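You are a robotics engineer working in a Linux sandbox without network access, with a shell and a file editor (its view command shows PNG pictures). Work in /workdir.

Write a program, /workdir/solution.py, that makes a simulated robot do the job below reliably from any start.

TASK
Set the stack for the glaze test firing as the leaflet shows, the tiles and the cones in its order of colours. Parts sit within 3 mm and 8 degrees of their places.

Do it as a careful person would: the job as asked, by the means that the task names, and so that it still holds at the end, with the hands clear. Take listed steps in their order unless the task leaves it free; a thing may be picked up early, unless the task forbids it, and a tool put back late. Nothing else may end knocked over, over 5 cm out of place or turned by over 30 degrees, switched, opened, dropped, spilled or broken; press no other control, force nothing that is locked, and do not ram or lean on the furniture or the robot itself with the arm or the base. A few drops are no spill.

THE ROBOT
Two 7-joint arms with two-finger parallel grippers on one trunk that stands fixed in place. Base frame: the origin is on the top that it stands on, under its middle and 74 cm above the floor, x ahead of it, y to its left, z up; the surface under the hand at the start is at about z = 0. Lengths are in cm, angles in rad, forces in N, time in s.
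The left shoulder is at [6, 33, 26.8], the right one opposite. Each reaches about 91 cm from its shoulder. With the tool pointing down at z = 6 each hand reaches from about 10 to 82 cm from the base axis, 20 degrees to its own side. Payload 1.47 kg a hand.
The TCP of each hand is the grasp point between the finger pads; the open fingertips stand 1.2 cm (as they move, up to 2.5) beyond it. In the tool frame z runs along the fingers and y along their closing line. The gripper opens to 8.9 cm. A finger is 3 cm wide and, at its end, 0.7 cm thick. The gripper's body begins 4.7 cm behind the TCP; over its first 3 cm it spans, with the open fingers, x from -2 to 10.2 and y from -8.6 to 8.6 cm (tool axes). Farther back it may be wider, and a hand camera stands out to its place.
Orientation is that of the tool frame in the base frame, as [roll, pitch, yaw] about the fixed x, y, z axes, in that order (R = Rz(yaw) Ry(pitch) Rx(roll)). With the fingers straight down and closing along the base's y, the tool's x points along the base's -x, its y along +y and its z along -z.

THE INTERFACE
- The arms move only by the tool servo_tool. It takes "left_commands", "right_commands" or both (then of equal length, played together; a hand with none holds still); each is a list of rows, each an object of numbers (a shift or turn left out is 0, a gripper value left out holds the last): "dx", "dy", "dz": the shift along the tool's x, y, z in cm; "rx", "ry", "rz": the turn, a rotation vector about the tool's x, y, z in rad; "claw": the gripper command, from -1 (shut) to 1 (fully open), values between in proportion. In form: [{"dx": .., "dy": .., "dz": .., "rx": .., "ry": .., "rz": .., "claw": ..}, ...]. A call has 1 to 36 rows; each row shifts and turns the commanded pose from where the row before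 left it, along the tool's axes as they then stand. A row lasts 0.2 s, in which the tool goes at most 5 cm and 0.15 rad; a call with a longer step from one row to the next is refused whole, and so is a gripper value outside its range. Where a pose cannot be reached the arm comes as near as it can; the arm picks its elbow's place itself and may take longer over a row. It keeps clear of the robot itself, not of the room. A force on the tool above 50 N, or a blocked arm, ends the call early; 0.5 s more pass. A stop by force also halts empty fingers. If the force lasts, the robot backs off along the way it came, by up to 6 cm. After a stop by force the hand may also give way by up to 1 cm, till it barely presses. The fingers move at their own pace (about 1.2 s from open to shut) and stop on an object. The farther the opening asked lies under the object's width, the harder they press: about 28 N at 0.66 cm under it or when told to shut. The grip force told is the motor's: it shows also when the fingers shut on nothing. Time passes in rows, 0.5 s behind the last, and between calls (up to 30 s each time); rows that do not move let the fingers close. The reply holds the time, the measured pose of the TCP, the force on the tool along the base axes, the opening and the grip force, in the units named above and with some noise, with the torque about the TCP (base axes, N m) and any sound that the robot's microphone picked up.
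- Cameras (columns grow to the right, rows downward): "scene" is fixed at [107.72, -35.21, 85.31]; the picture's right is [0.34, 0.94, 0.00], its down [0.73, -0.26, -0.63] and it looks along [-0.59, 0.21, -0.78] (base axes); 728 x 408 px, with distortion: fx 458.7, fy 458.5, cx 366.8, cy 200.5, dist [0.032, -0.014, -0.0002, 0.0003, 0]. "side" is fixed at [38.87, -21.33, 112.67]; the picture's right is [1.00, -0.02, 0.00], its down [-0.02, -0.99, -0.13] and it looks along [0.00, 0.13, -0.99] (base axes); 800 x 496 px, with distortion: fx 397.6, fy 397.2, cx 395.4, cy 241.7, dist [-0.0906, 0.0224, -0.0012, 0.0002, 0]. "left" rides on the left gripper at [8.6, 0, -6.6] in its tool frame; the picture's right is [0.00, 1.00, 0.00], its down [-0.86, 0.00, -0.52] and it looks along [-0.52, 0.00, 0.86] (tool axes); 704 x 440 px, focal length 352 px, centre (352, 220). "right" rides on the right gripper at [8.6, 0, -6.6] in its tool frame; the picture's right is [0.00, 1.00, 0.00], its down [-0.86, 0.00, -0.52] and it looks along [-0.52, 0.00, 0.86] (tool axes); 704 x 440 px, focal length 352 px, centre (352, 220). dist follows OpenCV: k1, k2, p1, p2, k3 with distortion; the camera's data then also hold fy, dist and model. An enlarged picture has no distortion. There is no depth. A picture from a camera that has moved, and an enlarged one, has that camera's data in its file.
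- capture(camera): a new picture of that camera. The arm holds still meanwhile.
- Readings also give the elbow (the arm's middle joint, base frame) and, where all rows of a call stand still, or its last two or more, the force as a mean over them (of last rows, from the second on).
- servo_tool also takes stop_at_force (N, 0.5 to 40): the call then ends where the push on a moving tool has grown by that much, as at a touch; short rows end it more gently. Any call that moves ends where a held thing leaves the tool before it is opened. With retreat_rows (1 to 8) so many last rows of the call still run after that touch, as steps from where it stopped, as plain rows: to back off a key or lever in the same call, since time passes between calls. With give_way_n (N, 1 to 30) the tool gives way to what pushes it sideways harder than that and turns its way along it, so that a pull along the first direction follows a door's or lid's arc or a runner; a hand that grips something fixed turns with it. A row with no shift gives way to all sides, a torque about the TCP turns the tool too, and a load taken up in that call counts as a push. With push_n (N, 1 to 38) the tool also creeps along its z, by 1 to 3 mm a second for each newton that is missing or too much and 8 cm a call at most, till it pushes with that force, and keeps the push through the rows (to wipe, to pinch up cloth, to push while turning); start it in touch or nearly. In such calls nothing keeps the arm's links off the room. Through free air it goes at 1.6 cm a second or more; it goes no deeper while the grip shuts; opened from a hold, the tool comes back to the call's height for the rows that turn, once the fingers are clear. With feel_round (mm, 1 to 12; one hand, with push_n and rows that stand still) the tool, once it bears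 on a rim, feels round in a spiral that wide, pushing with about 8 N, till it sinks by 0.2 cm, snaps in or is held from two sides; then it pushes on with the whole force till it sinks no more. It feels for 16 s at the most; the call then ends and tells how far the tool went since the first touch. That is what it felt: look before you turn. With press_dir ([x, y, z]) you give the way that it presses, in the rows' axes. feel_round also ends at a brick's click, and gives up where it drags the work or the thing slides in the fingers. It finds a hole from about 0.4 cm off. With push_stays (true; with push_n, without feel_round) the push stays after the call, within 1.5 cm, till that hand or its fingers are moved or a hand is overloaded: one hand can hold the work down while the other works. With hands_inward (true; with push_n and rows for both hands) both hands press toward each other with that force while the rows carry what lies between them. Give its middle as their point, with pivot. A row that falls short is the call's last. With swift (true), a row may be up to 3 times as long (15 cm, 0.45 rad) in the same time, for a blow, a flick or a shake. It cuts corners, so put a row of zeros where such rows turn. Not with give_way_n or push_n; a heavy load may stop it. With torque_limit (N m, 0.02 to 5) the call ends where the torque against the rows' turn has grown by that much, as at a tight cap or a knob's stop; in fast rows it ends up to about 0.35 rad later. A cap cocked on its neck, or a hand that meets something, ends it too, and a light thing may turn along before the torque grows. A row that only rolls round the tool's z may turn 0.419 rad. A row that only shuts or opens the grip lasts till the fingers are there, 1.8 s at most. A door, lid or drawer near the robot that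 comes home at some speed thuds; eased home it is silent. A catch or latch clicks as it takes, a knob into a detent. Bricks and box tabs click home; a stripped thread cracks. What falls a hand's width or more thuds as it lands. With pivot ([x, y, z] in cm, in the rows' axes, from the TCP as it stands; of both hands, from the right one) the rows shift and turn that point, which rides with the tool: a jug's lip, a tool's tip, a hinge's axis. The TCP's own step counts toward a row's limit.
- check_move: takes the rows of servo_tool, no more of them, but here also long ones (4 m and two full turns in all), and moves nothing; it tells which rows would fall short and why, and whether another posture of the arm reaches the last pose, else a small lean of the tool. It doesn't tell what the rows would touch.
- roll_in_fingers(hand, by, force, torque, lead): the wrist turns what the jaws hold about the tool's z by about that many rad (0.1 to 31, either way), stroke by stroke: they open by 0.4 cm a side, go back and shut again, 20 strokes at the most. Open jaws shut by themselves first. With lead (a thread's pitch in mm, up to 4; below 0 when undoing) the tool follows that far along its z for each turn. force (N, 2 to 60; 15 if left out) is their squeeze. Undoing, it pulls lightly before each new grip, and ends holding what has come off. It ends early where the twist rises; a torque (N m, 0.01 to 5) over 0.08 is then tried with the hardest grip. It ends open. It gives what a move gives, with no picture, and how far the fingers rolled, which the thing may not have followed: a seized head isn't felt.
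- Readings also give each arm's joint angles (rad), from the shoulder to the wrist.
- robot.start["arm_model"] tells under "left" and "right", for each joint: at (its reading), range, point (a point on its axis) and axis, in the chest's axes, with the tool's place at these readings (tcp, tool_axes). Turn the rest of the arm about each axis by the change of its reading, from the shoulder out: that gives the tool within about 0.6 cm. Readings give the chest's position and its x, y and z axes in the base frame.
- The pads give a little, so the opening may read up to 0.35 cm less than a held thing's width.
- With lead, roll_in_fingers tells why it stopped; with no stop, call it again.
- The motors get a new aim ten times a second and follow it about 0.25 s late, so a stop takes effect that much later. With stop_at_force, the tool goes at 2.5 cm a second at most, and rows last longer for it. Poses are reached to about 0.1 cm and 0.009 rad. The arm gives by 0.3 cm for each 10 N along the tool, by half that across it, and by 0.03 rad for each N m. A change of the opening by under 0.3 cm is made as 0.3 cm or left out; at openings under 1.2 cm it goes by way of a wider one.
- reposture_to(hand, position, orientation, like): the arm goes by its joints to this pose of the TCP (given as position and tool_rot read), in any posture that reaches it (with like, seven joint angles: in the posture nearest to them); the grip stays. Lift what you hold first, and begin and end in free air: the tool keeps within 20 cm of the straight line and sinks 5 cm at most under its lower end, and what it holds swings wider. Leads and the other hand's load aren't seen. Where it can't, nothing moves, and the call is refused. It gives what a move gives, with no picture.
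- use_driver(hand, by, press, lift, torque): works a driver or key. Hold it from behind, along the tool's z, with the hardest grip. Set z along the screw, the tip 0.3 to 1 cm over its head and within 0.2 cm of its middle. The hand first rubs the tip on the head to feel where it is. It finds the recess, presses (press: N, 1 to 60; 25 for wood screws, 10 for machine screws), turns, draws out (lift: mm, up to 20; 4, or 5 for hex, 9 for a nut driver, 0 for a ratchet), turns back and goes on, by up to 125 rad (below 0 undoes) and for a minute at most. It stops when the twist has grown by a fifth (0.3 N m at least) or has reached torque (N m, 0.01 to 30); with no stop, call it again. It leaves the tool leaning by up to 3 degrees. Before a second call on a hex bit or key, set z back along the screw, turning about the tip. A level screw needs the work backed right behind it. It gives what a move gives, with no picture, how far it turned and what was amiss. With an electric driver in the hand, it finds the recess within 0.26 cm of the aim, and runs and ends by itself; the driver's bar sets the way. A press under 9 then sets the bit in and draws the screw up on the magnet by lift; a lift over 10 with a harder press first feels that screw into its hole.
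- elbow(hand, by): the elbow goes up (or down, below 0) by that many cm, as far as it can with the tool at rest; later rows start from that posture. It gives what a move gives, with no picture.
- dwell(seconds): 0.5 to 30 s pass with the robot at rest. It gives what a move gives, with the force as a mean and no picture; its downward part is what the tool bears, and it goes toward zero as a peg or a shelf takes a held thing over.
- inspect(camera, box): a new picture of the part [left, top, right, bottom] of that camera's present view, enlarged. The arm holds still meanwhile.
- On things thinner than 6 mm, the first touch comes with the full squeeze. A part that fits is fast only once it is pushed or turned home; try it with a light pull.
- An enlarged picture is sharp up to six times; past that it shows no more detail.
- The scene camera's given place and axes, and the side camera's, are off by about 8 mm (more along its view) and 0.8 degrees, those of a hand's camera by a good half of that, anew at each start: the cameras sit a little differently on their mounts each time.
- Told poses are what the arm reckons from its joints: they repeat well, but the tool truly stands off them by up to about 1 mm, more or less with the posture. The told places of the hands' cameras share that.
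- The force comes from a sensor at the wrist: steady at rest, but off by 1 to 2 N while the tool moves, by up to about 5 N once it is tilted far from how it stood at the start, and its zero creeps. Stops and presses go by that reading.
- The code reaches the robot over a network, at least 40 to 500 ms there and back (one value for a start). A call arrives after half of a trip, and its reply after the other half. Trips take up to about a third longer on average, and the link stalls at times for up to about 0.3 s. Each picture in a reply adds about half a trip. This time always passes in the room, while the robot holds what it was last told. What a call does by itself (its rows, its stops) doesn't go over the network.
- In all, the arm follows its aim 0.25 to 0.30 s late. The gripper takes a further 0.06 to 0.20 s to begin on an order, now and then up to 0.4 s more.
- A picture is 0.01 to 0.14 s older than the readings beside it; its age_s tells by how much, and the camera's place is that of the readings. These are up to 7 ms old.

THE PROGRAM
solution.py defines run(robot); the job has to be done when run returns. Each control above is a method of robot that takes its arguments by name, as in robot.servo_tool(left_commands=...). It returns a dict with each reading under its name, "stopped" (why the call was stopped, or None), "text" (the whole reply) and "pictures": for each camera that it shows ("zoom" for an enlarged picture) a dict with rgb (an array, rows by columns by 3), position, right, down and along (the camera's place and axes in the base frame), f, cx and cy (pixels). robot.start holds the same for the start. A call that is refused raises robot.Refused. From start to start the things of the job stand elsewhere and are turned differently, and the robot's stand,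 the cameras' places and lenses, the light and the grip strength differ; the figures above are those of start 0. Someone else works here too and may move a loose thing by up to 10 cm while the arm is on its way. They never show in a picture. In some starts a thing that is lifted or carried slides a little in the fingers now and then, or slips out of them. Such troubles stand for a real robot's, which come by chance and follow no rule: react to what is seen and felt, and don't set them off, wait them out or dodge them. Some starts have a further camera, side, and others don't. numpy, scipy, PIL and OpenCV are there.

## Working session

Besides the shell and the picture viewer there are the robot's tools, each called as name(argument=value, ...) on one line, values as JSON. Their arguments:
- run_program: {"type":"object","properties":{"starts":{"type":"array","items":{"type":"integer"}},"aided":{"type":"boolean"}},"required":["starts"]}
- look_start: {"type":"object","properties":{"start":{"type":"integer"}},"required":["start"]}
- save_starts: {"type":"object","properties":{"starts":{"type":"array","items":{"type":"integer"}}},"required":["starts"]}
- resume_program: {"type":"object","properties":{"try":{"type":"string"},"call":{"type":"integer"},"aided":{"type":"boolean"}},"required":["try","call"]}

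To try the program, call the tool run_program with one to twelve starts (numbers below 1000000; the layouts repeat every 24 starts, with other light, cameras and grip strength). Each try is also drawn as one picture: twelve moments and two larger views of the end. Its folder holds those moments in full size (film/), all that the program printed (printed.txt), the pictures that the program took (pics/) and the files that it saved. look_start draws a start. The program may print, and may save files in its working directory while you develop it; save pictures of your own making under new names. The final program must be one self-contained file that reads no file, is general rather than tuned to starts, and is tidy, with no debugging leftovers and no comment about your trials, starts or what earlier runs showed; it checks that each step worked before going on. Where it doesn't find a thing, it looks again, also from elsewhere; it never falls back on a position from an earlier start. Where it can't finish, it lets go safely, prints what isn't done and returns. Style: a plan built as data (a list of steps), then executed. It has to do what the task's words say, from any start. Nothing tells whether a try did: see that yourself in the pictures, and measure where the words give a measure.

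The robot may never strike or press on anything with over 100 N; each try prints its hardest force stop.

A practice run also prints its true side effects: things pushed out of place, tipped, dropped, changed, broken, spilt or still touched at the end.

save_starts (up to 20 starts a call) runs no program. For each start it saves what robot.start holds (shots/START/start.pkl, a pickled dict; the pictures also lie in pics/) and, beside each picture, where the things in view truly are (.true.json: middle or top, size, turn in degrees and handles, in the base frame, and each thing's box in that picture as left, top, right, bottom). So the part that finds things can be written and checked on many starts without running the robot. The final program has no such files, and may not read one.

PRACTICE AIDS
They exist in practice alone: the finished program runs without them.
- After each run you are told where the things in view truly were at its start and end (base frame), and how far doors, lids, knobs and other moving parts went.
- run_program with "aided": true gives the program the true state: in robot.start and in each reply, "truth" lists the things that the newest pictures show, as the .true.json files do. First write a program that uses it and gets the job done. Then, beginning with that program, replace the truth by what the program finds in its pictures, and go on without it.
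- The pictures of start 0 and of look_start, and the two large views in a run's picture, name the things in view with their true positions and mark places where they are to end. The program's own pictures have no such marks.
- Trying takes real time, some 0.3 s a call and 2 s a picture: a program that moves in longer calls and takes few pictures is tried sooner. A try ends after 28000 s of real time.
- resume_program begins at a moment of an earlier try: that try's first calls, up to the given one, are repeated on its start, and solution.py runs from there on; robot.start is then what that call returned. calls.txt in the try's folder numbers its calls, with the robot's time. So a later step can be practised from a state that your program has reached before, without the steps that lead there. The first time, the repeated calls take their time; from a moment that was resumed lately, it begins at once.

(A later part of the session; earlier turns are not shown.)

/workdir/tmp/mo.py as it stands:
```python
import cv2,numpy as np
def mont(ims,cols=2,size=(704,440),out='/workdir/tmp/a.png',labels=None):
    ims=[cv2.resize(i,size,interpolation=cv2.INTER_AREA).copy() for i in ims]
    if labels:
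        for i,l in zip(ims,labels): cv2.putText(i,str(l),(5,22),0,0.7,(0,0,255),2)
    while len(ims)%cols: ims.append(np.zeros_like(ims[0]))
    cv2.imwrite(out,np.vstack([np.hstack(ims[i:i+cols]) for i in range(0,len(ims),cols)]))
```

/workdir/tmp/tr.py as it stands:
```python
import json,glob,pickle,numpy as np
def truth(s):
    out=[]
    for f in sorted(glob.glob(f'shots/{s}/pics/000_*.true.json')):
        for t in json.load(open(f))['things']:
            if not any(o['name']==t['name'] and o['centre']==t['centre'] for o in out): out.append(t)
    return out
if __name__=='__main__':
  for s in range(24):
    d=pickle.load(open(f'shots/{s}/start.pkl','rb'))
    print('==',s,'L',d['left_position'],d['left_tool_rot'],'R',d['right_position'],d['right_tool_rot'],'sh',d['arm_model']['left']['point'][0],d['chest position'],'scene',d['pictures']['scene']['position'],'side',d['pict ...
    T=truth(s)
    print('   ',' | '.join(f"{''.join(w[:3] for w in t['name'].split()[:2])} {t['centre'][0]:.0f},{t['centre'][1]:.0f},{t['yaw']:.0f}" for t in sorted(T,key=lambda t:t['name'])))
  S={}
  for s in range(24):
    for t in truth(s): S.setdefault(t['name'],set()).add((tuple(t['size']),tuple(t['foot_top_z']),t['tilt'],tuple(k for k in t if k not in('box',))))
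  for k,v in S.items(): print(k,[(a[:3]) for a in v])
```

```bash
cd /workdir; cat tmp/lib.py; ls runs/034_start165 runs/034_start165/pics | head -40; tail -30 runs/034_start165/calls.txt | cut -c1-200
```

```text
import glob,pickle,time,sys,json
sys.path.insert(0,'/workdir/tmp')
from mo import mont
from tr import truth
exec(compile(''.join(open(f).read() for f in sorted(glob.glob('/workdir/src/*.py'))),'/workdir/tmp/all.py','exec'))
open('/workdir/tmp/all.py','w').write(''.join(open(f).read() for f in sorted(glob.glob('/workdir/src/*.py'))))
np.set_printoptions(precision=3,suppress=True,linewidth=170,legacy="1.25")
def note(*a): print(*a)
def wrap(angle, period=2 * np.pi): return (angle + period / 2) % period - period / 2
NAMES={'marked bottom shelf':BOTTOM_SHELF,'spigot prop':PROP,'prop extension':EXTENSION,'slotted tile setter':SETTER,'thin top shelf':TOP_SHELF,'cone plaque':PLAQUE,'trial cup':CUP}
NAMES.update({f'{c} trial tile':k for c,k in TILES.items()});NAMES.update({f'{c} witness cone':k for c,k in CONES.items()})
def true_things(T):
    out=[]
    for t in T:
        k=NAMES[t['name']];c=t['centre']
        P=at(c[0],c[1],t['foot_top_z'][0],np.radians(t['yaw']))
        out.append(Thing(k,P))
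    return out
def start(s): return pickle.load(open(f'/workdir/shots/{s}/start.pkl','rb'))
def screens_of(st):
    C=[];R=[];S=[]
    for h in HANDS:
        a=Arm(st,h);q=np.array(st[h+'_joint angles'])*a.sign;c,T=a.spheres(q[None]);C.append(c[0]);R.append(a.radii)
        S+=[s.moved(T[0]) for s in finger_solids(8.9)+HAND_SOLIDS[:2]]
    return Screens(S,np.vstack(C),np.concatenate(R))
PAL=dict(table=(60,110,60),white=(255,255,255),cream=(150,220,240),tan=(60,140,200),brown=(30,50,100),orange=(0,100,255),red=(0,0,200),green=(0,220,0),blue=(255,0,0),yellow=(0,240,240),pink=(200,100,255),grey=(128,128,128),teal=(160,160,0),black=(0,0,0))
def classes(v):
    im=np.zeros(v.bins.shape+(3,))
    for c in COLOURS: im+=CHANCES[c][v.bins][...,None]*PAL[c]
    return im.astype(np.uint8)
def draw(v,things,k=2,im=None):
    im=cv2.resize(v.rgb[...,::-1] if im is None else im,None,fx=k,fy=k,interpolation=cv2.INTER_CUBIC)
    for t in things:
        sc=Screens([s for o in things if o is not t for s in o.solids])
        i,P,n,c,_=edges_in_view(v,t,sc)
        for u,cc in zip((v.project(P)[0]+.5)*k-.5,c): cv2.circle(im,(int(u[0]*16),int(u[1]*16)),14,(255,0,255) if cc else (255,255,0),-1,cv2.LINE_AA,4)
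    return im
def record(run):
    out=[];n=0
    with open(f'/workdir/runs/{run}/rec.pkl','rb') as f:
        while True:
            try: name,k,r=pickle.load(f)
            except Exception: return out
            if name!='start' and not isinstance(r,str): n+=1
            out.append((n,name,k,r))

class FakeRobot:
    class Refused(Exception): pass
    def __init__(s,st): s.start=st
def load_run(run,upto=None):
    """rig and list of (call, name, View) of a run"""
    rec=record(run); st=dict(rec[0][3])
    files=sorted(glob.glob(f'/workdir/runs/{run}/pics/*.png'),key=lambda f:int(f.split('/')[-1].split('_')[0]))
    for n in st['pictures']: st['pictures'][n]['rgb']=cv2.imread(f'/workdir/runs/{run}/pics/000_{n}.png')[...,::-1].copy()
    files=[f for f in files if not f.split('/')[-1].startswith('000')]
    rig=Rig(FakeRobot(st)); out=[(0,n,rig.view(n,st['pictures'][n])) for n in rig.cameras]
    for n,name,k,r in rec[1:]:
        if isinstance(r,str): continue
        if upto is not None and n>upto: break
        rig.read(r)
        for cam,p in r.get('pictures',{}).items():
            f=files.pop(0); p['rgb']=cv2.imread(f)[...,::-1].copy()
            out.append((n,k['camera'],rig.view(k['camera'],p)))
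    for name,c in rig.cameras.items(): c.balance([v for _,m,v in out if m==name])
    return rig,out
KINDS={k.name:k for k in [BOTTOM_SHELF,LEAFLET,RACK,CONE_STAND,SHELF_REST,*LOOSE_KINDS]}
def true_pose(t):
    k=NAMES[t['name']];c=t['centre'];P=at(c[0],c[1],t['foot_top_z'][0],np.radians(t['yaw']))
    return k,P
def load_bench(run,upto=None,survey=None):
    rig,vs=load_run(run,upto); keep=dict(rig.tools); b=Bench(rig); rig.tools=keep; S=pickle.load(open(f'/workdir/runs/{survey or run}/survey.pkl','rb'))
    b.things=[Thing(KINDS[n],p) for n,p in S['things']]; b.table=Table(*S['table']); b.floor=0.
    for n,(p,t) in S['cams'].items(): rig.cameras[n].pose=p; rig.cameras[n].table=t; rig.cameras[n].calibrated=True
    b.views=[v for _,_,v in vs]; b.first_views={n:v for _,n,v in vs[:3]}
    for v,p in zip(b.views,S['views']): v.pose=p
    return b
def layout(s):
    S=pickle.load(open(f'/workdir/tmp/lay/{s}.pkl','rb')); rig=Rig(FakeRobot(start(s))); b=Bench(rig); rig.read(S['readings'])
    b.things=[Thing(KINDS[n],p) for n,p in S['things']]; b.table=Table(*S['table']); b.floor=0.
    return b
_layout=layout
def layout(s):
    b=_layout(s)
    for t in b.things: t.pose[2,3]=t.kind.stands[2,3]
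    return b
LAY=[s for s in range(24) if s!=22]
def plan(b):
    B=b.of_kind(BOTTOM_SHELF)[0].pose
    P=[(SETTER,at(*BAR,1.6))]+[(TILES[c],at(*BAR,1.6)@at(*s,.6)) for c,s in zip(('blue','green','red'),SLOTS)]+[(PROP,at(*d,1.6)) for d in DOTS]+[(EXTENSION,at(*d,6.6)) for d in DOTS]+[(TOP_SHELF,at(z=9.4)),(PLAQUE,at(-2,-3.6,10.3))]+[(CONES[c],at(-2,-3.6,10.3)@at(*s,.5)) for c,s in zip(('yellow','pink','grey'),SOCKETS)]+[(CUP,at(2,3,10.3))]
    return [(k,B@p) for k,p in P]
def stage(s,name,skip=0):
    b=layout(s);done=[]
    for k,goal in plan(b):
        th=[t for t in b.of_kind(k) if t not in done][0];done.append(th)
        if k.name==name:
            if not skip: return b,th,goal,done
            skip-=1
        th.pose=goal
def off(t): return ''
def state0(run,call,dump):
    """bench at a call, things from a dump; carried top shelf from truth"""
    b=load_bench(run,call); S=pickle.load(open(f'/workdir/runs/{run}/{dump}.pkl','rb')); b.things=[Thing(KINDS[n],p) for n,p in S['things']]
    R=[r for n,_,_,r in record(run) if n<=call and not isinstance(r,str)]
    b.rig.read(R[-1]); T=[r['truth'] for r in R if r.get('truth')]
    b.T=T[-1] if T else None
    return b
def hold(b,hand,kind=TOP_SHELF):
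    th=b.of_kind(kind)[0]; b.things.remove(th); t=[t for t in b.T if NAMES.get(t['name']) is kind][0]
    th.pose=inverse(b.rig.tool(hand))@at(*t['centre'][:2],t['centre'][2]-kind.height/2,np.radians(t['yaw'])); b.rig.loads[hand]=th
def state(run,call,dump,views=True):
    if views: return state0(run,call,dump)
    b=layout(int(run.split('start')[1])%24); S=pickle.load(open(f'/workdir/runs/{run}/{dump}.pkl','rb')); b.things=[Thing(KINDS[n],p) for n,p in S['things']]; b.table=Table(*S['table'])
    R=[r for n,_,_,r in record(run) if n<=call and not isinstance(r,str)]
    b.rig.arms={h:Arm(R[0],h) for h in HANDS}
    for r in R: b.rig.read(r)
    return b
runs/034_start165:
calls.txt
film
film.png
pics
printed.txt
solution.py

runs/034_start165/pics:
000_left.json
000_left.png
000_right.json
000_right.png
000_scene.json
000_scene.png
000_side.json
000_side.png
003_right.json
003_right.png
007_right.json
007_right.png
011_right.json
011_right.png
014_left.json
014_left.png
019_right.json
019_right.png
022_left.json
022_left.png
024_right.json
024_right.png
027_right.json
027_right.png
033_left.json
033_left.png
035_left.json
035_left.png
038_left.json
038_left.png
040_left.json
380 851.0 s servo_tool
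381 851.3 s capture
382 853.0 s servo_tool
383 856.2 s servo_tool
384 856.5 s capture
385 860.3 s servo_tool
386 861.8 s reposture_to
387 863.5 s reposture_to
388 863.9 s capture
389 866.3 s servo_tool
390 866.6 s capture
391 869.6 s servo_tool
392 871.2 s servo_tool
393 871.6 s capture
394 875.5 s servo_tool
395 877.3 s reposture_to
396 879.4 s reposture_to
397 879.7 s capture
398 884.0 s servo_tool
399 884.3 s capture
400 888.3 s servo_tool
401 889.4 s servo_tool
402 890.9 s servo_tool
403 894.9 s servo_tool
404 895.9 s servo_tool
405 896.3 s capture
406 898.0 s servo_tool
407 901.0 s servo_tool
408 901.4 s capture
409 934.3 s reposture_to
```

View /workdir/runs/034_start165/film.png

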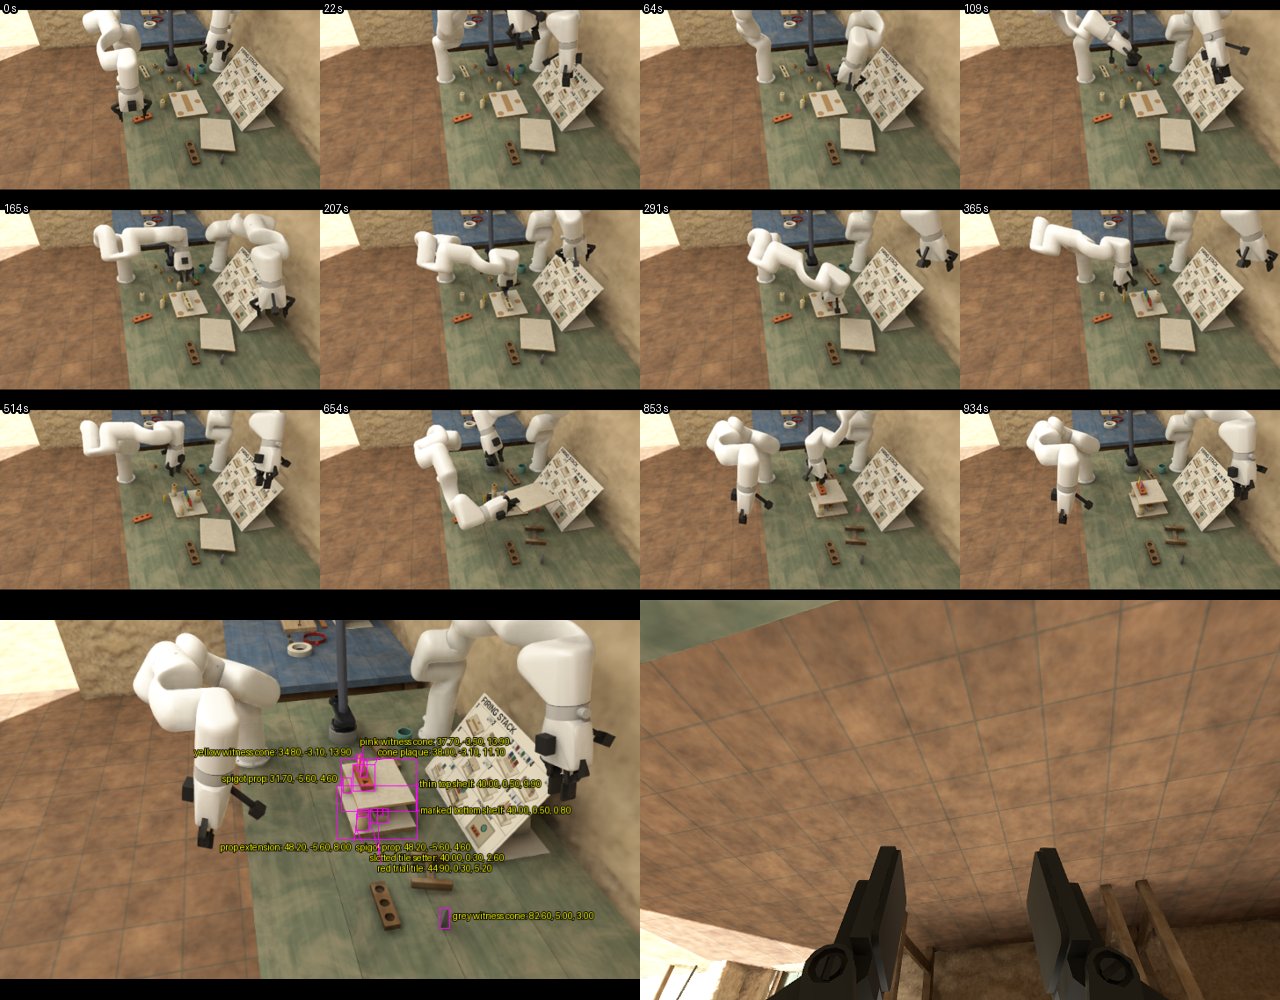

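```bash
cd /workdir && cat src/50_space.py && sed -n 1,175p src/20_arm.py
```

```text
# ------------------------------------------------------------------------ room to move in

TRAVEL_ROOM = 2.0       # kept around the hand and its load on free moves
WAYPOINT_ROOM = 2.4     # and where such a move turns
TIGHT_ROOM = 0.15       # kept around the fingers beside a part
ARM_ROOM = 1.2          # kept around the arm's links on top of either
COLUMN_ROOM = 3.0       # the robot keeps the body of a hand this far from its arm's column
WELL_AWAY = 20.0        # an arm that makes way takes the middles of its links this far off
FAR = 5.0               # more room than this does not matter

# The camera mast between the arms, and the space behind the robot's table.
MAST = [Solid(corners) for corners in (
    cylinder(5.1, 0, 4.2, corners=12), cylinder(3.8, 4, 7.2, corners=12),
    box((-11, 7.7), (-3, 3), (6.8, 9.7)),
    np.vstack([ring(2.3, 9, x=-1, corners=8), ring(2.3, 70, x=-15.6, corners=8)]),
    box((-24, 8), (-10, 10), (62, 100)))]
BEHIND = Solid(box((-100, -28), (-100, 100), (-1, 32)))


def wall_solids(wall):
    """The wall and the shelf on it, from the pose of the table's back edge (x into the wall)."""
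    return [Solid(box(xs, (-200, 200), zs)).moved(wall)
            for xs, zs in (((1, 100), (-10, 200)), ((-21, 100), (71, 200)))]


def nearest(solids, points, reach):
    """Each point's distance from the solids, up to that reach."""
    distance = np.full(len(points), float(reach))
    order = np.argsort(points[:, 2])
    x, y, z = points[order].T
    for solid in solids:
        low, high = solid.low - reach, solid.high + reach
        a, b = np.searchsorted(z, (low[2], high[2]))
        near = order[a:b][(x[a:b] > low[0]) & (x[a:b] < high[0])
                          & (y[a:b] > low[1]) & (y[a:b] < high[1])]
        if len(near):
            distance[near] = np.minimum(distance[near], solid.distance(points[near]))
    return distance


class Space:
    """The room that an arm has among solids, above a floor and beside the other arm's spheres.

    load is what the hand holds, as a thing in the tool's axes.
    """

    def __init__(self, arm, solids, spheres, width, load=None, floor=0.0):
        self.arm, self.solids, self.spheres, self.floor, self.load = arm, solids, spheres, floor, load
        self.points, self.extra = hand_skin(round(width, 1))
        self.body, self.fingers = (self.points[(self.extra > 0.3) == body] for body in (True, False))
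        self.bulk = HAND_SOLIDS[:3]
        if load:
            more = apply(load.pose, load.kind.skin)
            self.points, self.extra = np.vstack([self.points, more]), np.r_[self.extra, 0 * more[:, 0]]
            self.bulk = self.bulk + load.solids
        self.peaks = np.vstack([s.corners[::len(s.corners) // 9 + 1] for s in solids])

    def hand_room(self, tools):
        points = apply(tools, self.points)
        room = nearest(self.solids + self.arm.column, points.reshape(-1, 3), TRAVEL_ROOM + 1)
        room = np.minimum(room.reshape(points.shape[:2]), points[..., 2] - self.floor) - self.extra
        pose, peak = np.nonzero(length(self.peaks - tools[:, None, :3, 3]) < 25)
        local = np.einsum("nji,nj->ni", tools[pose, :3, :3], self.peaks[peak] - tools[pose, :3, 3])
        column = self.arm.column[0].distance(apply(tools, self.body)) - COLUMN_ROOM
        shield = self.arm.shield.distance(apply(tools, self.fingers))
        room = np.hstack([room, column, shield - 4 * self.extra[:len(self.fingers)]]).min(1)
        np.minimum.at(room, pose, nearest(self.bulk, local, TRAVEL_ROOM + 1))
        return room

    def arm_room(self, q):
        centres, tools = self.arm.spheres(q)
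        links, radii = self.arm.links, self.arm.radii
        outer = centres[:, links < 7]
        room = nearest(self.solids, outer.reshape(-1, 3), FAR + 7).reshape(outer.shape[:2])
        room = np.minimum(room, outer[..., 2] - self.floor * (links[links < 7] > 4))
        room = (room - radii[links < 7]).min(1)
        column = self.arm.column[0].distance(centres[:, (links > 4) & (links < 7)])
        room = np.minimum(room, column.min(1) - 5)
        if self.load:
            corners = apply(tools @ self.load.pose, self.load.kind.corners[:8])
            centres = np.concatenate([centres, corners], 1)
            links, radii = np.r_[links, [7] * 8], np.r_[radii, [1] * 8]
        for these, (those, sizes) in (
                (links > 0, self.spheres),
                (links > 5, (centres[:, links < 4], radii[links < 4] - 1)),
                (links > 6, (centres[:, links == 4], radii[links == 4] - 1))):
            apart = length(centres[:, these, None] - those[..., None, :, :])
            room = np.minimum(room, (apart - radii[these, None] - sizes).min((1, 2)))
        return room - ARM_ROOM

    def room(self, q):
        room = self.arm_room(q)
        free = room > -2
        if free.any():
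            room[free] = np.minimum(room[free], self.hand_room(self.arm.tool(q[free])))
        return room

    def lean(self, tools):
        """How far a shelf in the hand leans; any other load may lean as it likes."""
        if not self.load or self.load.kind is not TOP_SHELF:
            return np.zeros(len(tools))
        return np.arccos((tools @ self.load.pose)[:, 2, 2].clip(-1, 1))

    def passable(self, starts, ends):
        """Which of these straight moves of the joints are clear and keep to the arm's rules."""
        first, last = self.arm.tool(starts)[:, :3, 3], self.arm.tool(ends)[:, :3, 3]
        rooms = np.c_[self.room(starts), self.room(ends)] - 0.3
        sweep = np.abs(ends - starts) @ (40, 40, 30, 30, 15, 15, 8)
        good = np.ones(len(starts), bool)
        for parts in 2 ** np.arange(1, 8):
            index = np.repeat(np.flatnonzero(good & (sweep / parts > 1.5)), parts // 2)
            if not len(index):
                break
            share = np.resize(np.arange(1, parts, 2) / parts, len(index))[:, None]
            q = starts[index] + share * (ends - starts)[index]
            tools, a, b = self.arm.tool(q), first[index], last[index]
            tcp = tools[:, :3, 3]
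            along = np.sum((tcp - a) * (b - a), axis=1) / (length(b - a) ** 2 + 1e-6)
            fine = ((length(tcp - a - along.clip(0, 1)[:, None] * (b - a)) < 14)
                    & (tcp[:, 2] > np.minimum(a[:, 2], b[:, 2]) - 2.5) & (self.lean(tools) < 0.2))
            good[index[~fine]] = False
            needed = (rooms[index] + 0.05 * sweep[index, None] * np.c_[share, 1 - share]).min(1)
            index, q, needed = (a[good[index]] for a in (index, q, needed))
            if len(index):
                good[index[self.room(q) < needed.clip(max=TRAVEL_ROOM)]] = False
        return good

    def raised(self, q, height):
        tools = self.arm.tool(q)
        for share in (0.25, 0.5, 0.75, 1):
            q = self.arm.follow(q, at(z=height * share) @ tools, 1)
        return q

    def usable(self, q, ends, room=WAYPOINT_ROOM):
        """Those of some postures that have room, and are no harder to take than those at the ends."""
        q = q[(self.arm.room_in_joints(q) > 0.12) & (self.lean(self.arm.tool(q)) < 0.05)
              & (sag(self.arm, q) < max(0, *sag(self.arm, ends)))]
        return q[self.room(q) > room] if len(q) else q

    def waypoints(self, start, goal, spread, random):
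        """Free postures scattered round the way between two postures."""
        ends = np.array([start, goal])
        high = [self.raised(ends, height) for height in (6, 12, 22)]
        share = random.uniform(0, 1, (90, 1)).round(1)
        q = high[1][0] + share * (high[1][1] - high[1][0]) + random.normal(0, spread, (90, 7))
        for _ in range(4 if self.load and self.load.kind is TOP_SHELF else 0):
            loads = self.arm.tool(q) @ self.load.pose
            level = frame(spin(2, np.arctan2(loads[:, 1, 0], loads[:, 0, 0])), loads[:, :3, 3])
            q = self.arm.follow(q, level @ inverse(self.load.pose), 2)
        return self.usable(np.vstack([*high, q]), ends)

    def grow(self, tree, samples):
        """Adds to a tree of (cost, path) the postures that a clear move reaches from a near tip."""
        if len(samples):
            costs, tips = ends_of(tree)
            prices = travel_time(samples[:, None], tips)
            parents = (prices + 0.2 * costs).argmin(1)
            for n in np.flatnonzero(self.passable(tips[parents], samples)):
                cost, path = tree[parents[n]]
                tree.append((cost + prices[n, parents[n]], path + [samples[n]]))

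    def resting_postures(self, random, count=500):
        """Easy postures with the hand at random free places round the arm."""
        draw = random.uniform
        places = self.arm.shoulder + draw((-30, -40, -5), (80, 40, 40), (count, 3))
        tools = frame(pointing(draw(-np.pi, np.pi, count), draw(0, 1.4, count)), places)
        q = self.arm.postures(tools[self.hand_room(tools) > WAYPOINT_ROOM], 10)[1]
        return q[easy(self.arm, q)]

    def sprouts(self, tree, centres, random):
        """Postures into which a tree may grow: toward resting postures, and toward some centres.

        While it is in a tight place, any posture with more room than it has will do.
        """
        tips = ends_of(tree)[1]
        scattered = random.normal(random.choice(centres, 250), 0.6)
        aims = np.vstack([self.resting_postures(random), scattered])
        near = tips[travel_time(aims[:, None], tips).argmin(1)]
        q = near + (aims - near) * random.uniform(0.05, 1.2, (len(aims), 1)).clip(max=1)
        room = min(WAYPOINT_ROOM, self.room(tips[-20:]).max() + 0.05)
        return self.usable(random.permutation(q), tips[:1], room)

    def route(self, start, goal, random, direct=True):
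        """Postures that lead from start to goal by clear moves, or None."""
        if direct and self.passable(start[None], goal[None])[0]:
            return [goal]
        trees = [[(0.0, [start])], [(0.0, [goal])]]
        tried = {(0, 0)}
        for spread in (0.15, 0.3, 0.45, 0.6, 0.8, 0.5, 1.0, 0.7, 1.2):
            samples = self.waypoints(start, goal, spread, random)
            for tree, other in (trees, trees[::-1]):
                self.grow(tree, samples)
                if spread > 0.45 and not self.load:
                    self.grow(tree, self.sprouts(tree, ends_of(tree + other)[1], random)[:120])
            (out, a), (back, b) = map(ends_of, trees)
            joins = travel_time(a[:, None], b)
            ranking = np.argsort(joins * (2 + len(tried) / 20) + out[:, None] + back, axis=None)
            pairs = (divmod(int(n), len(b)) for n in ranking)
            pairs = list(itertools.islice((pair for pair in pairs if pair not in tried), 80))
            tried.update(pairs)
            i, j = np.reshape(pairs, (-1, 2)).T.astype(int)
            joined = self.passable(a[i], b[j]) if pairs else np.zeros(0, bool)
            if joined.any():
                best = np.where(joined, joins[i, j] + out[i] + back[j], np.inf).argmin()
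                return self.shortened(trees[0][i[best]][1] + trees[1][j[best]][1][::-1], direct)
        return None

    def retreat(self, start, points, random):
        """Postures that lead the arm by clear moves well away from some points, or as far as can be."""
        tree, points = [(0.0, [start])], cKDTree(points)

        def rate(q):
            """How far the arm is from the points, and the merit of that."""
            centres, tools = self.arm.spheres(q)
            far = points.query(centres[:, self.arm.links > 2])[0]
            least = far.min(1)
            return least, (3 * least.clip(max=WELL_AWAY) + least.clip(max=26) + far.clip(max=26).mean(1)
                           - 4 * tools[:, 2, 2] - 1.5 * travel_time(q, start))

        for n in range(16):
            tips = ends_of(tree)[1]
            least, merits = rate(tips)
            if n != 1 and least[merits.argmax()] > WELL_AWAY - n / 4:
                break
            q = self.sprouts(tree, tips[np.argsort(-merits)[:3 * n + 3]], random)
            self.grow(tree, q[np.argsort(random.normal(0, 5 * n, len(q)) - rate(q)[1])[:80]])
        return self.shortened(tree[rate(ends_of(tree)[1])[1].argmax()][1], True)

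    def shortened(self, path, direct):
        """The path without its start and without the postures that can be left out."""
        path, kept, here = np.array(path), [], 0
        while here < len(path) - 1:
            clear = self.passable(np.tile(path[here], (len(path) - here - 1, 1)), path[here + 1:])
            clear[-1] &= direct or here > 0
            here += 1 + max(np.flatnonzero(clear), default=0)
            kept.append(path[here])
        return kept


def ends_of(tree):
    """The costs and the last postures of a tree's paths."""
    return np.array([cost for cost, _ in tree]), np.array([path[-1] for _, path in tree])


def sag(arm, q):
    """How far the upper arm leans past the point at which the robot raises its elbow by itself."""
    elbow, wrist = arm.chain(q)[1][:, 3:5, 2].T
    return np.abs(q[:, 1]) - np.where(wrist > elbow + 12, 0.8, 1.2)


def easy(arm, q):
    """Which postures the robot readily takes and leaves."""
    return (arm.room_in_joints(q) > 0.25) & (sag(arm, q) < 0)


def travel_time(a, b):
    """About how many seconds a move between postures takes."""
    change = np.abs(a - b)
    return 1.2 * change.any(-1) + 0.8 * change.max(-1) + 0.5 * change @ (1, 1, 0.8, 0.8, 0.5, 0.5, 0.1)


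# --------------------------------------------------------------------------- the robot

FULL_OPENING = 8.9
# The elbow and the wrist are kept bent to one side; else the robot may swing to another posture.
LEAST_BENDS = (0.2, 0.1)
# Spheres that cover the right arm, as (link, from, to, radius, count) in the axes of each
# link. The left arm is its mirror image.
ARM_SPHERES = [
    (2, (0, 7, 0), (0, 7, 11), 6.0, 3), (2, (0, 0, 12), (0, 0, 22), 5.3, 3),
    (3, (2.5, 1, 26), (5.25, 2, 29.3), 5.9, 2),
    (4, (0, -6, 0), (-7.75, -6, 7.5), 5.7, 3), (4, (-7.75, 0, 8), (-7.75, 0, 21), 5.0, 4),
    (5, (0, -4, -10), (0, -6, 0), 4.7, 3),
    (6, (0, 1, 0), (0, 1, 0), 5.0, 1), (6, (-7.6, 0, -2), (-7.6, 0, 8), 4.7, 3),
    (7, (0, 0, -12.5), (0, 0, -7), 5.5, 2), (7, (-6, 0, -10.5), (-9.2, 0, -8.3), 2.4, 2),
    (7, (0, -4.5, -4.5), (0, 4.5, -4.5), 3.2, 2), (7, (0, -1.5, 0), (0, 1.5, 0), 3.0, 2),
]
HAND_CAMERA = frame(spin(1, -0.543) @ spin(2, np.pi / 2), (8.6, 0, -6.6))


def fingertip_reach(width):
    """How far the fingertips stand beyond the TCP at an opening."""
    return np.sqrt(5.5 ** 2 - (width / 2 - 0.9) ** 2) - 3.0


@functools.cache
def finger_solids(width):
    """Pad, finger and knuckle on either side, in tool axes."""
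    tip, inner = fingertip_reach(width), width / 2
    elbow_y, elbow_z = inner + 5.25 - 0.1 * width, -3.4 - 0.4 * width
    shapes = [
        np.vstack([box((-1.6, 1.6), (inner, inner + 0.7), (tip,)),
                   box((-1.6, 1.6), (inner, inner + 1.3), (tip - 1.0, tip - 4.1))]),
        box((-1.6, 1.6), (inner + 0.5, inner + 2.0), (tip - 3.8, -4.8)),
        np.vstack([box((-0.7, 0.7), (inner + 1.5,), (tip - 4.0,)),
                   box((-0.7, 0.7), (elbow_y,), (elbow_z + 0.3, elbow_z - 0.5)),
                   box((-0.7, 0.7), (4.5,), (-5.0, elbow_z - 2.0))]),
    ]
    return [Solid(shape * (1, side, 1)) for shape in shapes for side in (1, -1)]


HAND_SOLIDS = [Solid(corners) for corners in (
    np.vstack([slab(4.8, 9.8, (-4.8,)), slab(5.8, 10.4, (-9,)), slab(7.5, 8.8, (-15.6,))]),
    box((-5.8, -3.0), (-1.8, 1.8), (-8.2, -12.0)),
    np.vstack([box((7.5, 10.9), (-1.3, 1.3), (-6.6, -10.0)), box((3.0,), (-0.5, 0.5), (-12.8,))]),
    box((-1, 1), (-5.6, 5.6), (-15.6, -17.6)),
)]


def skin(solids, spacing):
    """Points about that far apart along all lines between the corners of the solids."""
    points = []
    for solid in solids:
        lines = [np.linspace(a, b, int(length(b - a) / spacing) + 2)
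                 for a, b in itertools.combinations(solid.corners, 2)]
        inner = np.vstack(lines)
        inner = inner[solid.distance(inner) > -0.05]
        inner = np.vstack([solid.corners, inner])
        first = np.unique(np.floor(inner / spacing), axis=0, return_index=True)[1]
        points.append(inner[np.union1d(first, np.arange(len(solid.corners)))])
    return np.vstack(points)


@functools.cache
def hand_skin(width):
    """Points that cover the gripper, and the room that each should have beyond a finger's."""
    fingers = finger_solids(width)
    parts = skin(fingers[:2], 1.0), skin(fingers[2:], 1.5), skin(HAND_SOLIDS, 2.4)
    return np.vstack(parts), np.repeat([0, 0.2, 0.4], [len(part) for part in parts])


class Arm:
    """Kinematics of one arm. Its joints turn about z, y, z, y, z, y, z when it is upright."""

    def __init__(self, start, hand):
        model = start["arm_model"][hand]
        chest = np.array(start["chest axes"]).T
        points = np.array(model["point"]) @ chest.T + start["chest position"]
        axes = np.array(model["axis"]) @ chest.T
        tool = frame(chest @ np.array(model["tool_axes"]).T,
                     chest @ model["tcp"] + start["chest position"])
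        for joint in range(6, -1, -1):
            back = Rotation.from_rotvec(-model["at"][joint] * axes[joint]).as_matrix()
            undo = frame(back, points[joint] - back @ points[joint])
            points[joint:], axes[joint:] = apply(undo, points[joint:]), axes[joint:] @ back.T
            tool = undo @ tool
        self.sign = np.sign(axes.sum(1))
        self.limits = np.sort(np.array(model["range"]) * self.sign[:, None], axis=1)
        self.limits[[3, 5], 0] = LEAST_BENDS
        self.shoulder = points[1]
        foot = dict(x=self.shoulder[0], y=self.shoulder[1], corners=12)
        self.column = [Solid(cylinder(5.4, 0, 32.5, **foot)), Solid(cylinder(6.6, 0, 1.5, **foot)),
                       Solid(box((-10, 0), (-3, 3), (0, 5)) + self.shoulder * (1, 1, 0))]
        # The robot keeps the fingers out of this oval round the arm's foot.
        post = cylinder(6.55, 0, 15, corners=16) + self.shoulder * (1, 1, 0)
        self.shield = Solid(np.vstack([post + (1.6, 0, 0), post - (5, 0, 0)]))
        self.upper, self.fore, self.wrist = (
            (b - a) * (1, 0, 1) for a, b in
            ((points[1], points[3]), (points[3], points[5]), (points[5], tool[:3, 3])))
        self.tool_axes = tool[:3, :3].round()
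        self.links = np.concatenate([[s[0]] * s[4] for s in ARM_SPHERES])
        self.centres = np.vstack([np.linspace(s[1], s[2], s[4]) for s in ARM_SPHERES])
        self.centres[:, 1] *= 1 if hand == "right" else -1
        self.radii = np.concatenate([[s[3]] * s[4] for s in ARM_SPHERES])

    def chain(self, q):
        """For postures (n, 7): the axes and origin of each link, and the tool's pose."""
        turns = [spin(2, q[:, 0])]
        for joint in range(1, 7):
            turns.append(turns[-1] @ spin(1 if joint % 2 else 2, q[:, joint]))
        shoulder = np.broadcast_to(self.shoulder, (len(q), 3))
        elbow = shoulder + turns[2] @ self.upper
        wrist = elbow + turns[3] @ self.fore
        tcp = wrist + turns[5] @ self.wrist
        origins = np.stack([shoulder, shoulder, shoulder, elbow, wrist, wrist, tcp], 1)
        return np.stack(turns, 1), origins, frame(turns[6] @ self.tool_axes, tcp)

    def tool(self, q):
        return self.chain(np.atleast_2d(q))[2].reshape(np.shape(q)[:-1] + (4, 4))

    def spheres(self, q):
        """The centres of the covering spheres (n, m, 3), and the tool's pose."""
        turns, origins, tool = self.chain(q)
        link = self.links - 1
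        return origins[:, link] + np.einsum("nmij,mj->nmi", turns[:, link], self.centres), tool

    def room_in_joints(self, q):
        return np.minimum(q - self.limits[:, 0], self.limits[:, 1] - q).min(-1)

    def postures(self, poses, samples=48):
        """Postures that reach the poses, for many angles of the last joint: (pose index, q)."""
        last = np.tile(np.linspace(*self.limits[6] * 0.97, samples), len(poses))
        index = np.repeat(np.arange(len(poses)), samples)
        sixth = poses[index, :3, :3] @ self.tool_axes.T @ spin(2, -last)
        reach = poses[index, :3, 3] - sixth @ self.wrist - self.shoulder
        upper, fore = length(self.upper), length(self.fore)
        bend = (length(reach) ** 2 - upper ** 2 - fore ** 2) / (2 * upper * fore)
        index, last, sixth, reach, bend = (
            a[np.abs(bend) < 1] for a in (index, last, sixth, reach, bend))
        elbow = (np.arccos(bend) + np.arctan2(self.upper[0], self.upper[2])
                 - np.arctan2(self.fore[0], self.fore[2]))
        span = self.upper + spin(1, elbow) @ self.fore
        lean = np.arctan2(span[:, 0], span[:, 2])
        line = (spin(2, np.arctan2(reach[:, 1], reach[:, 0]))
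                @ spin(1, np.arccos(reach[:, 2] / length(reach))))
        # The elbow swivels about that line until the forearm is square to the sixth axis.
        x, y, z = np.einsum("nji,nj->in", line, sixth[:, :, 1])
        ratio = -z / (np.tan(elbow - lean) * np.hypot(x, y) + 1e-12)
        found = []
        for side, flip in itertools.product((1, -1), repeat=2):
            swivel = np.arctan2(y, x) + side * np.arccos(ratio.clip(-1, 1))
            third = line @ spin(2, swivel) @ spin(1, -lean)
            rest = np.swapaxes(third @ spin(1, elbow), 1, 2) @ sixth
            q = np.c_[np.arctan2(flip * third[:, 1, 2], flip * third[:, 0, 2]),
                      flip * np.arccos(third[:, 2, 2].clip(-1, 1)),
                      np.arctan2(flip * third[:, 2, 1], -flip * third[:, 2, 0]), elbow,
                      np.arctan2(-rest[:, 0, 1], rest[:, 1, 1]),
                      np.arctan2(-rest[:, 2, 0], rest[:, 2, 2]), last]
            good = (np.abs(ratio) < 1) & (self.room_in_joints(q) > 0.06)
            found.append((index[good], q[good]))
        return tuple(np.concatenate(column) for column in zip(*found))

    def follow(self, q, poses, rounds=3):
        """The postures after small steps to the poses with the least joint motion."""
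        for _ in range(rounds):
            turns, origins, tool = self.chain(q)
            axes = np.stack([turns[:, j, :, 1 if j % 2 else 2] for j in range(7)], 1)
            jacobian = np.concatenate([np.cross(axes, tool[:, None, :3, 3] - origins), 20 * axes], 2)
            turn = np.cross(tool[:, :3, :3], poses[:, :3, :3], axis=1).sum(2) / 2
            error = np.concatenate([poses[:, :3, 3] - tool[:, :3, 3], 20 * turn], 1)
            normal = np.swapaxes(jacobian, 1, 2) @ jacobian + 0.3 * np.eye(6)
            step = (jacobian @ np.linalg.solve(normal, error[..., None]))[..., 0]
            q = q + step.clip(-0.4, 0.4)
        return q
```

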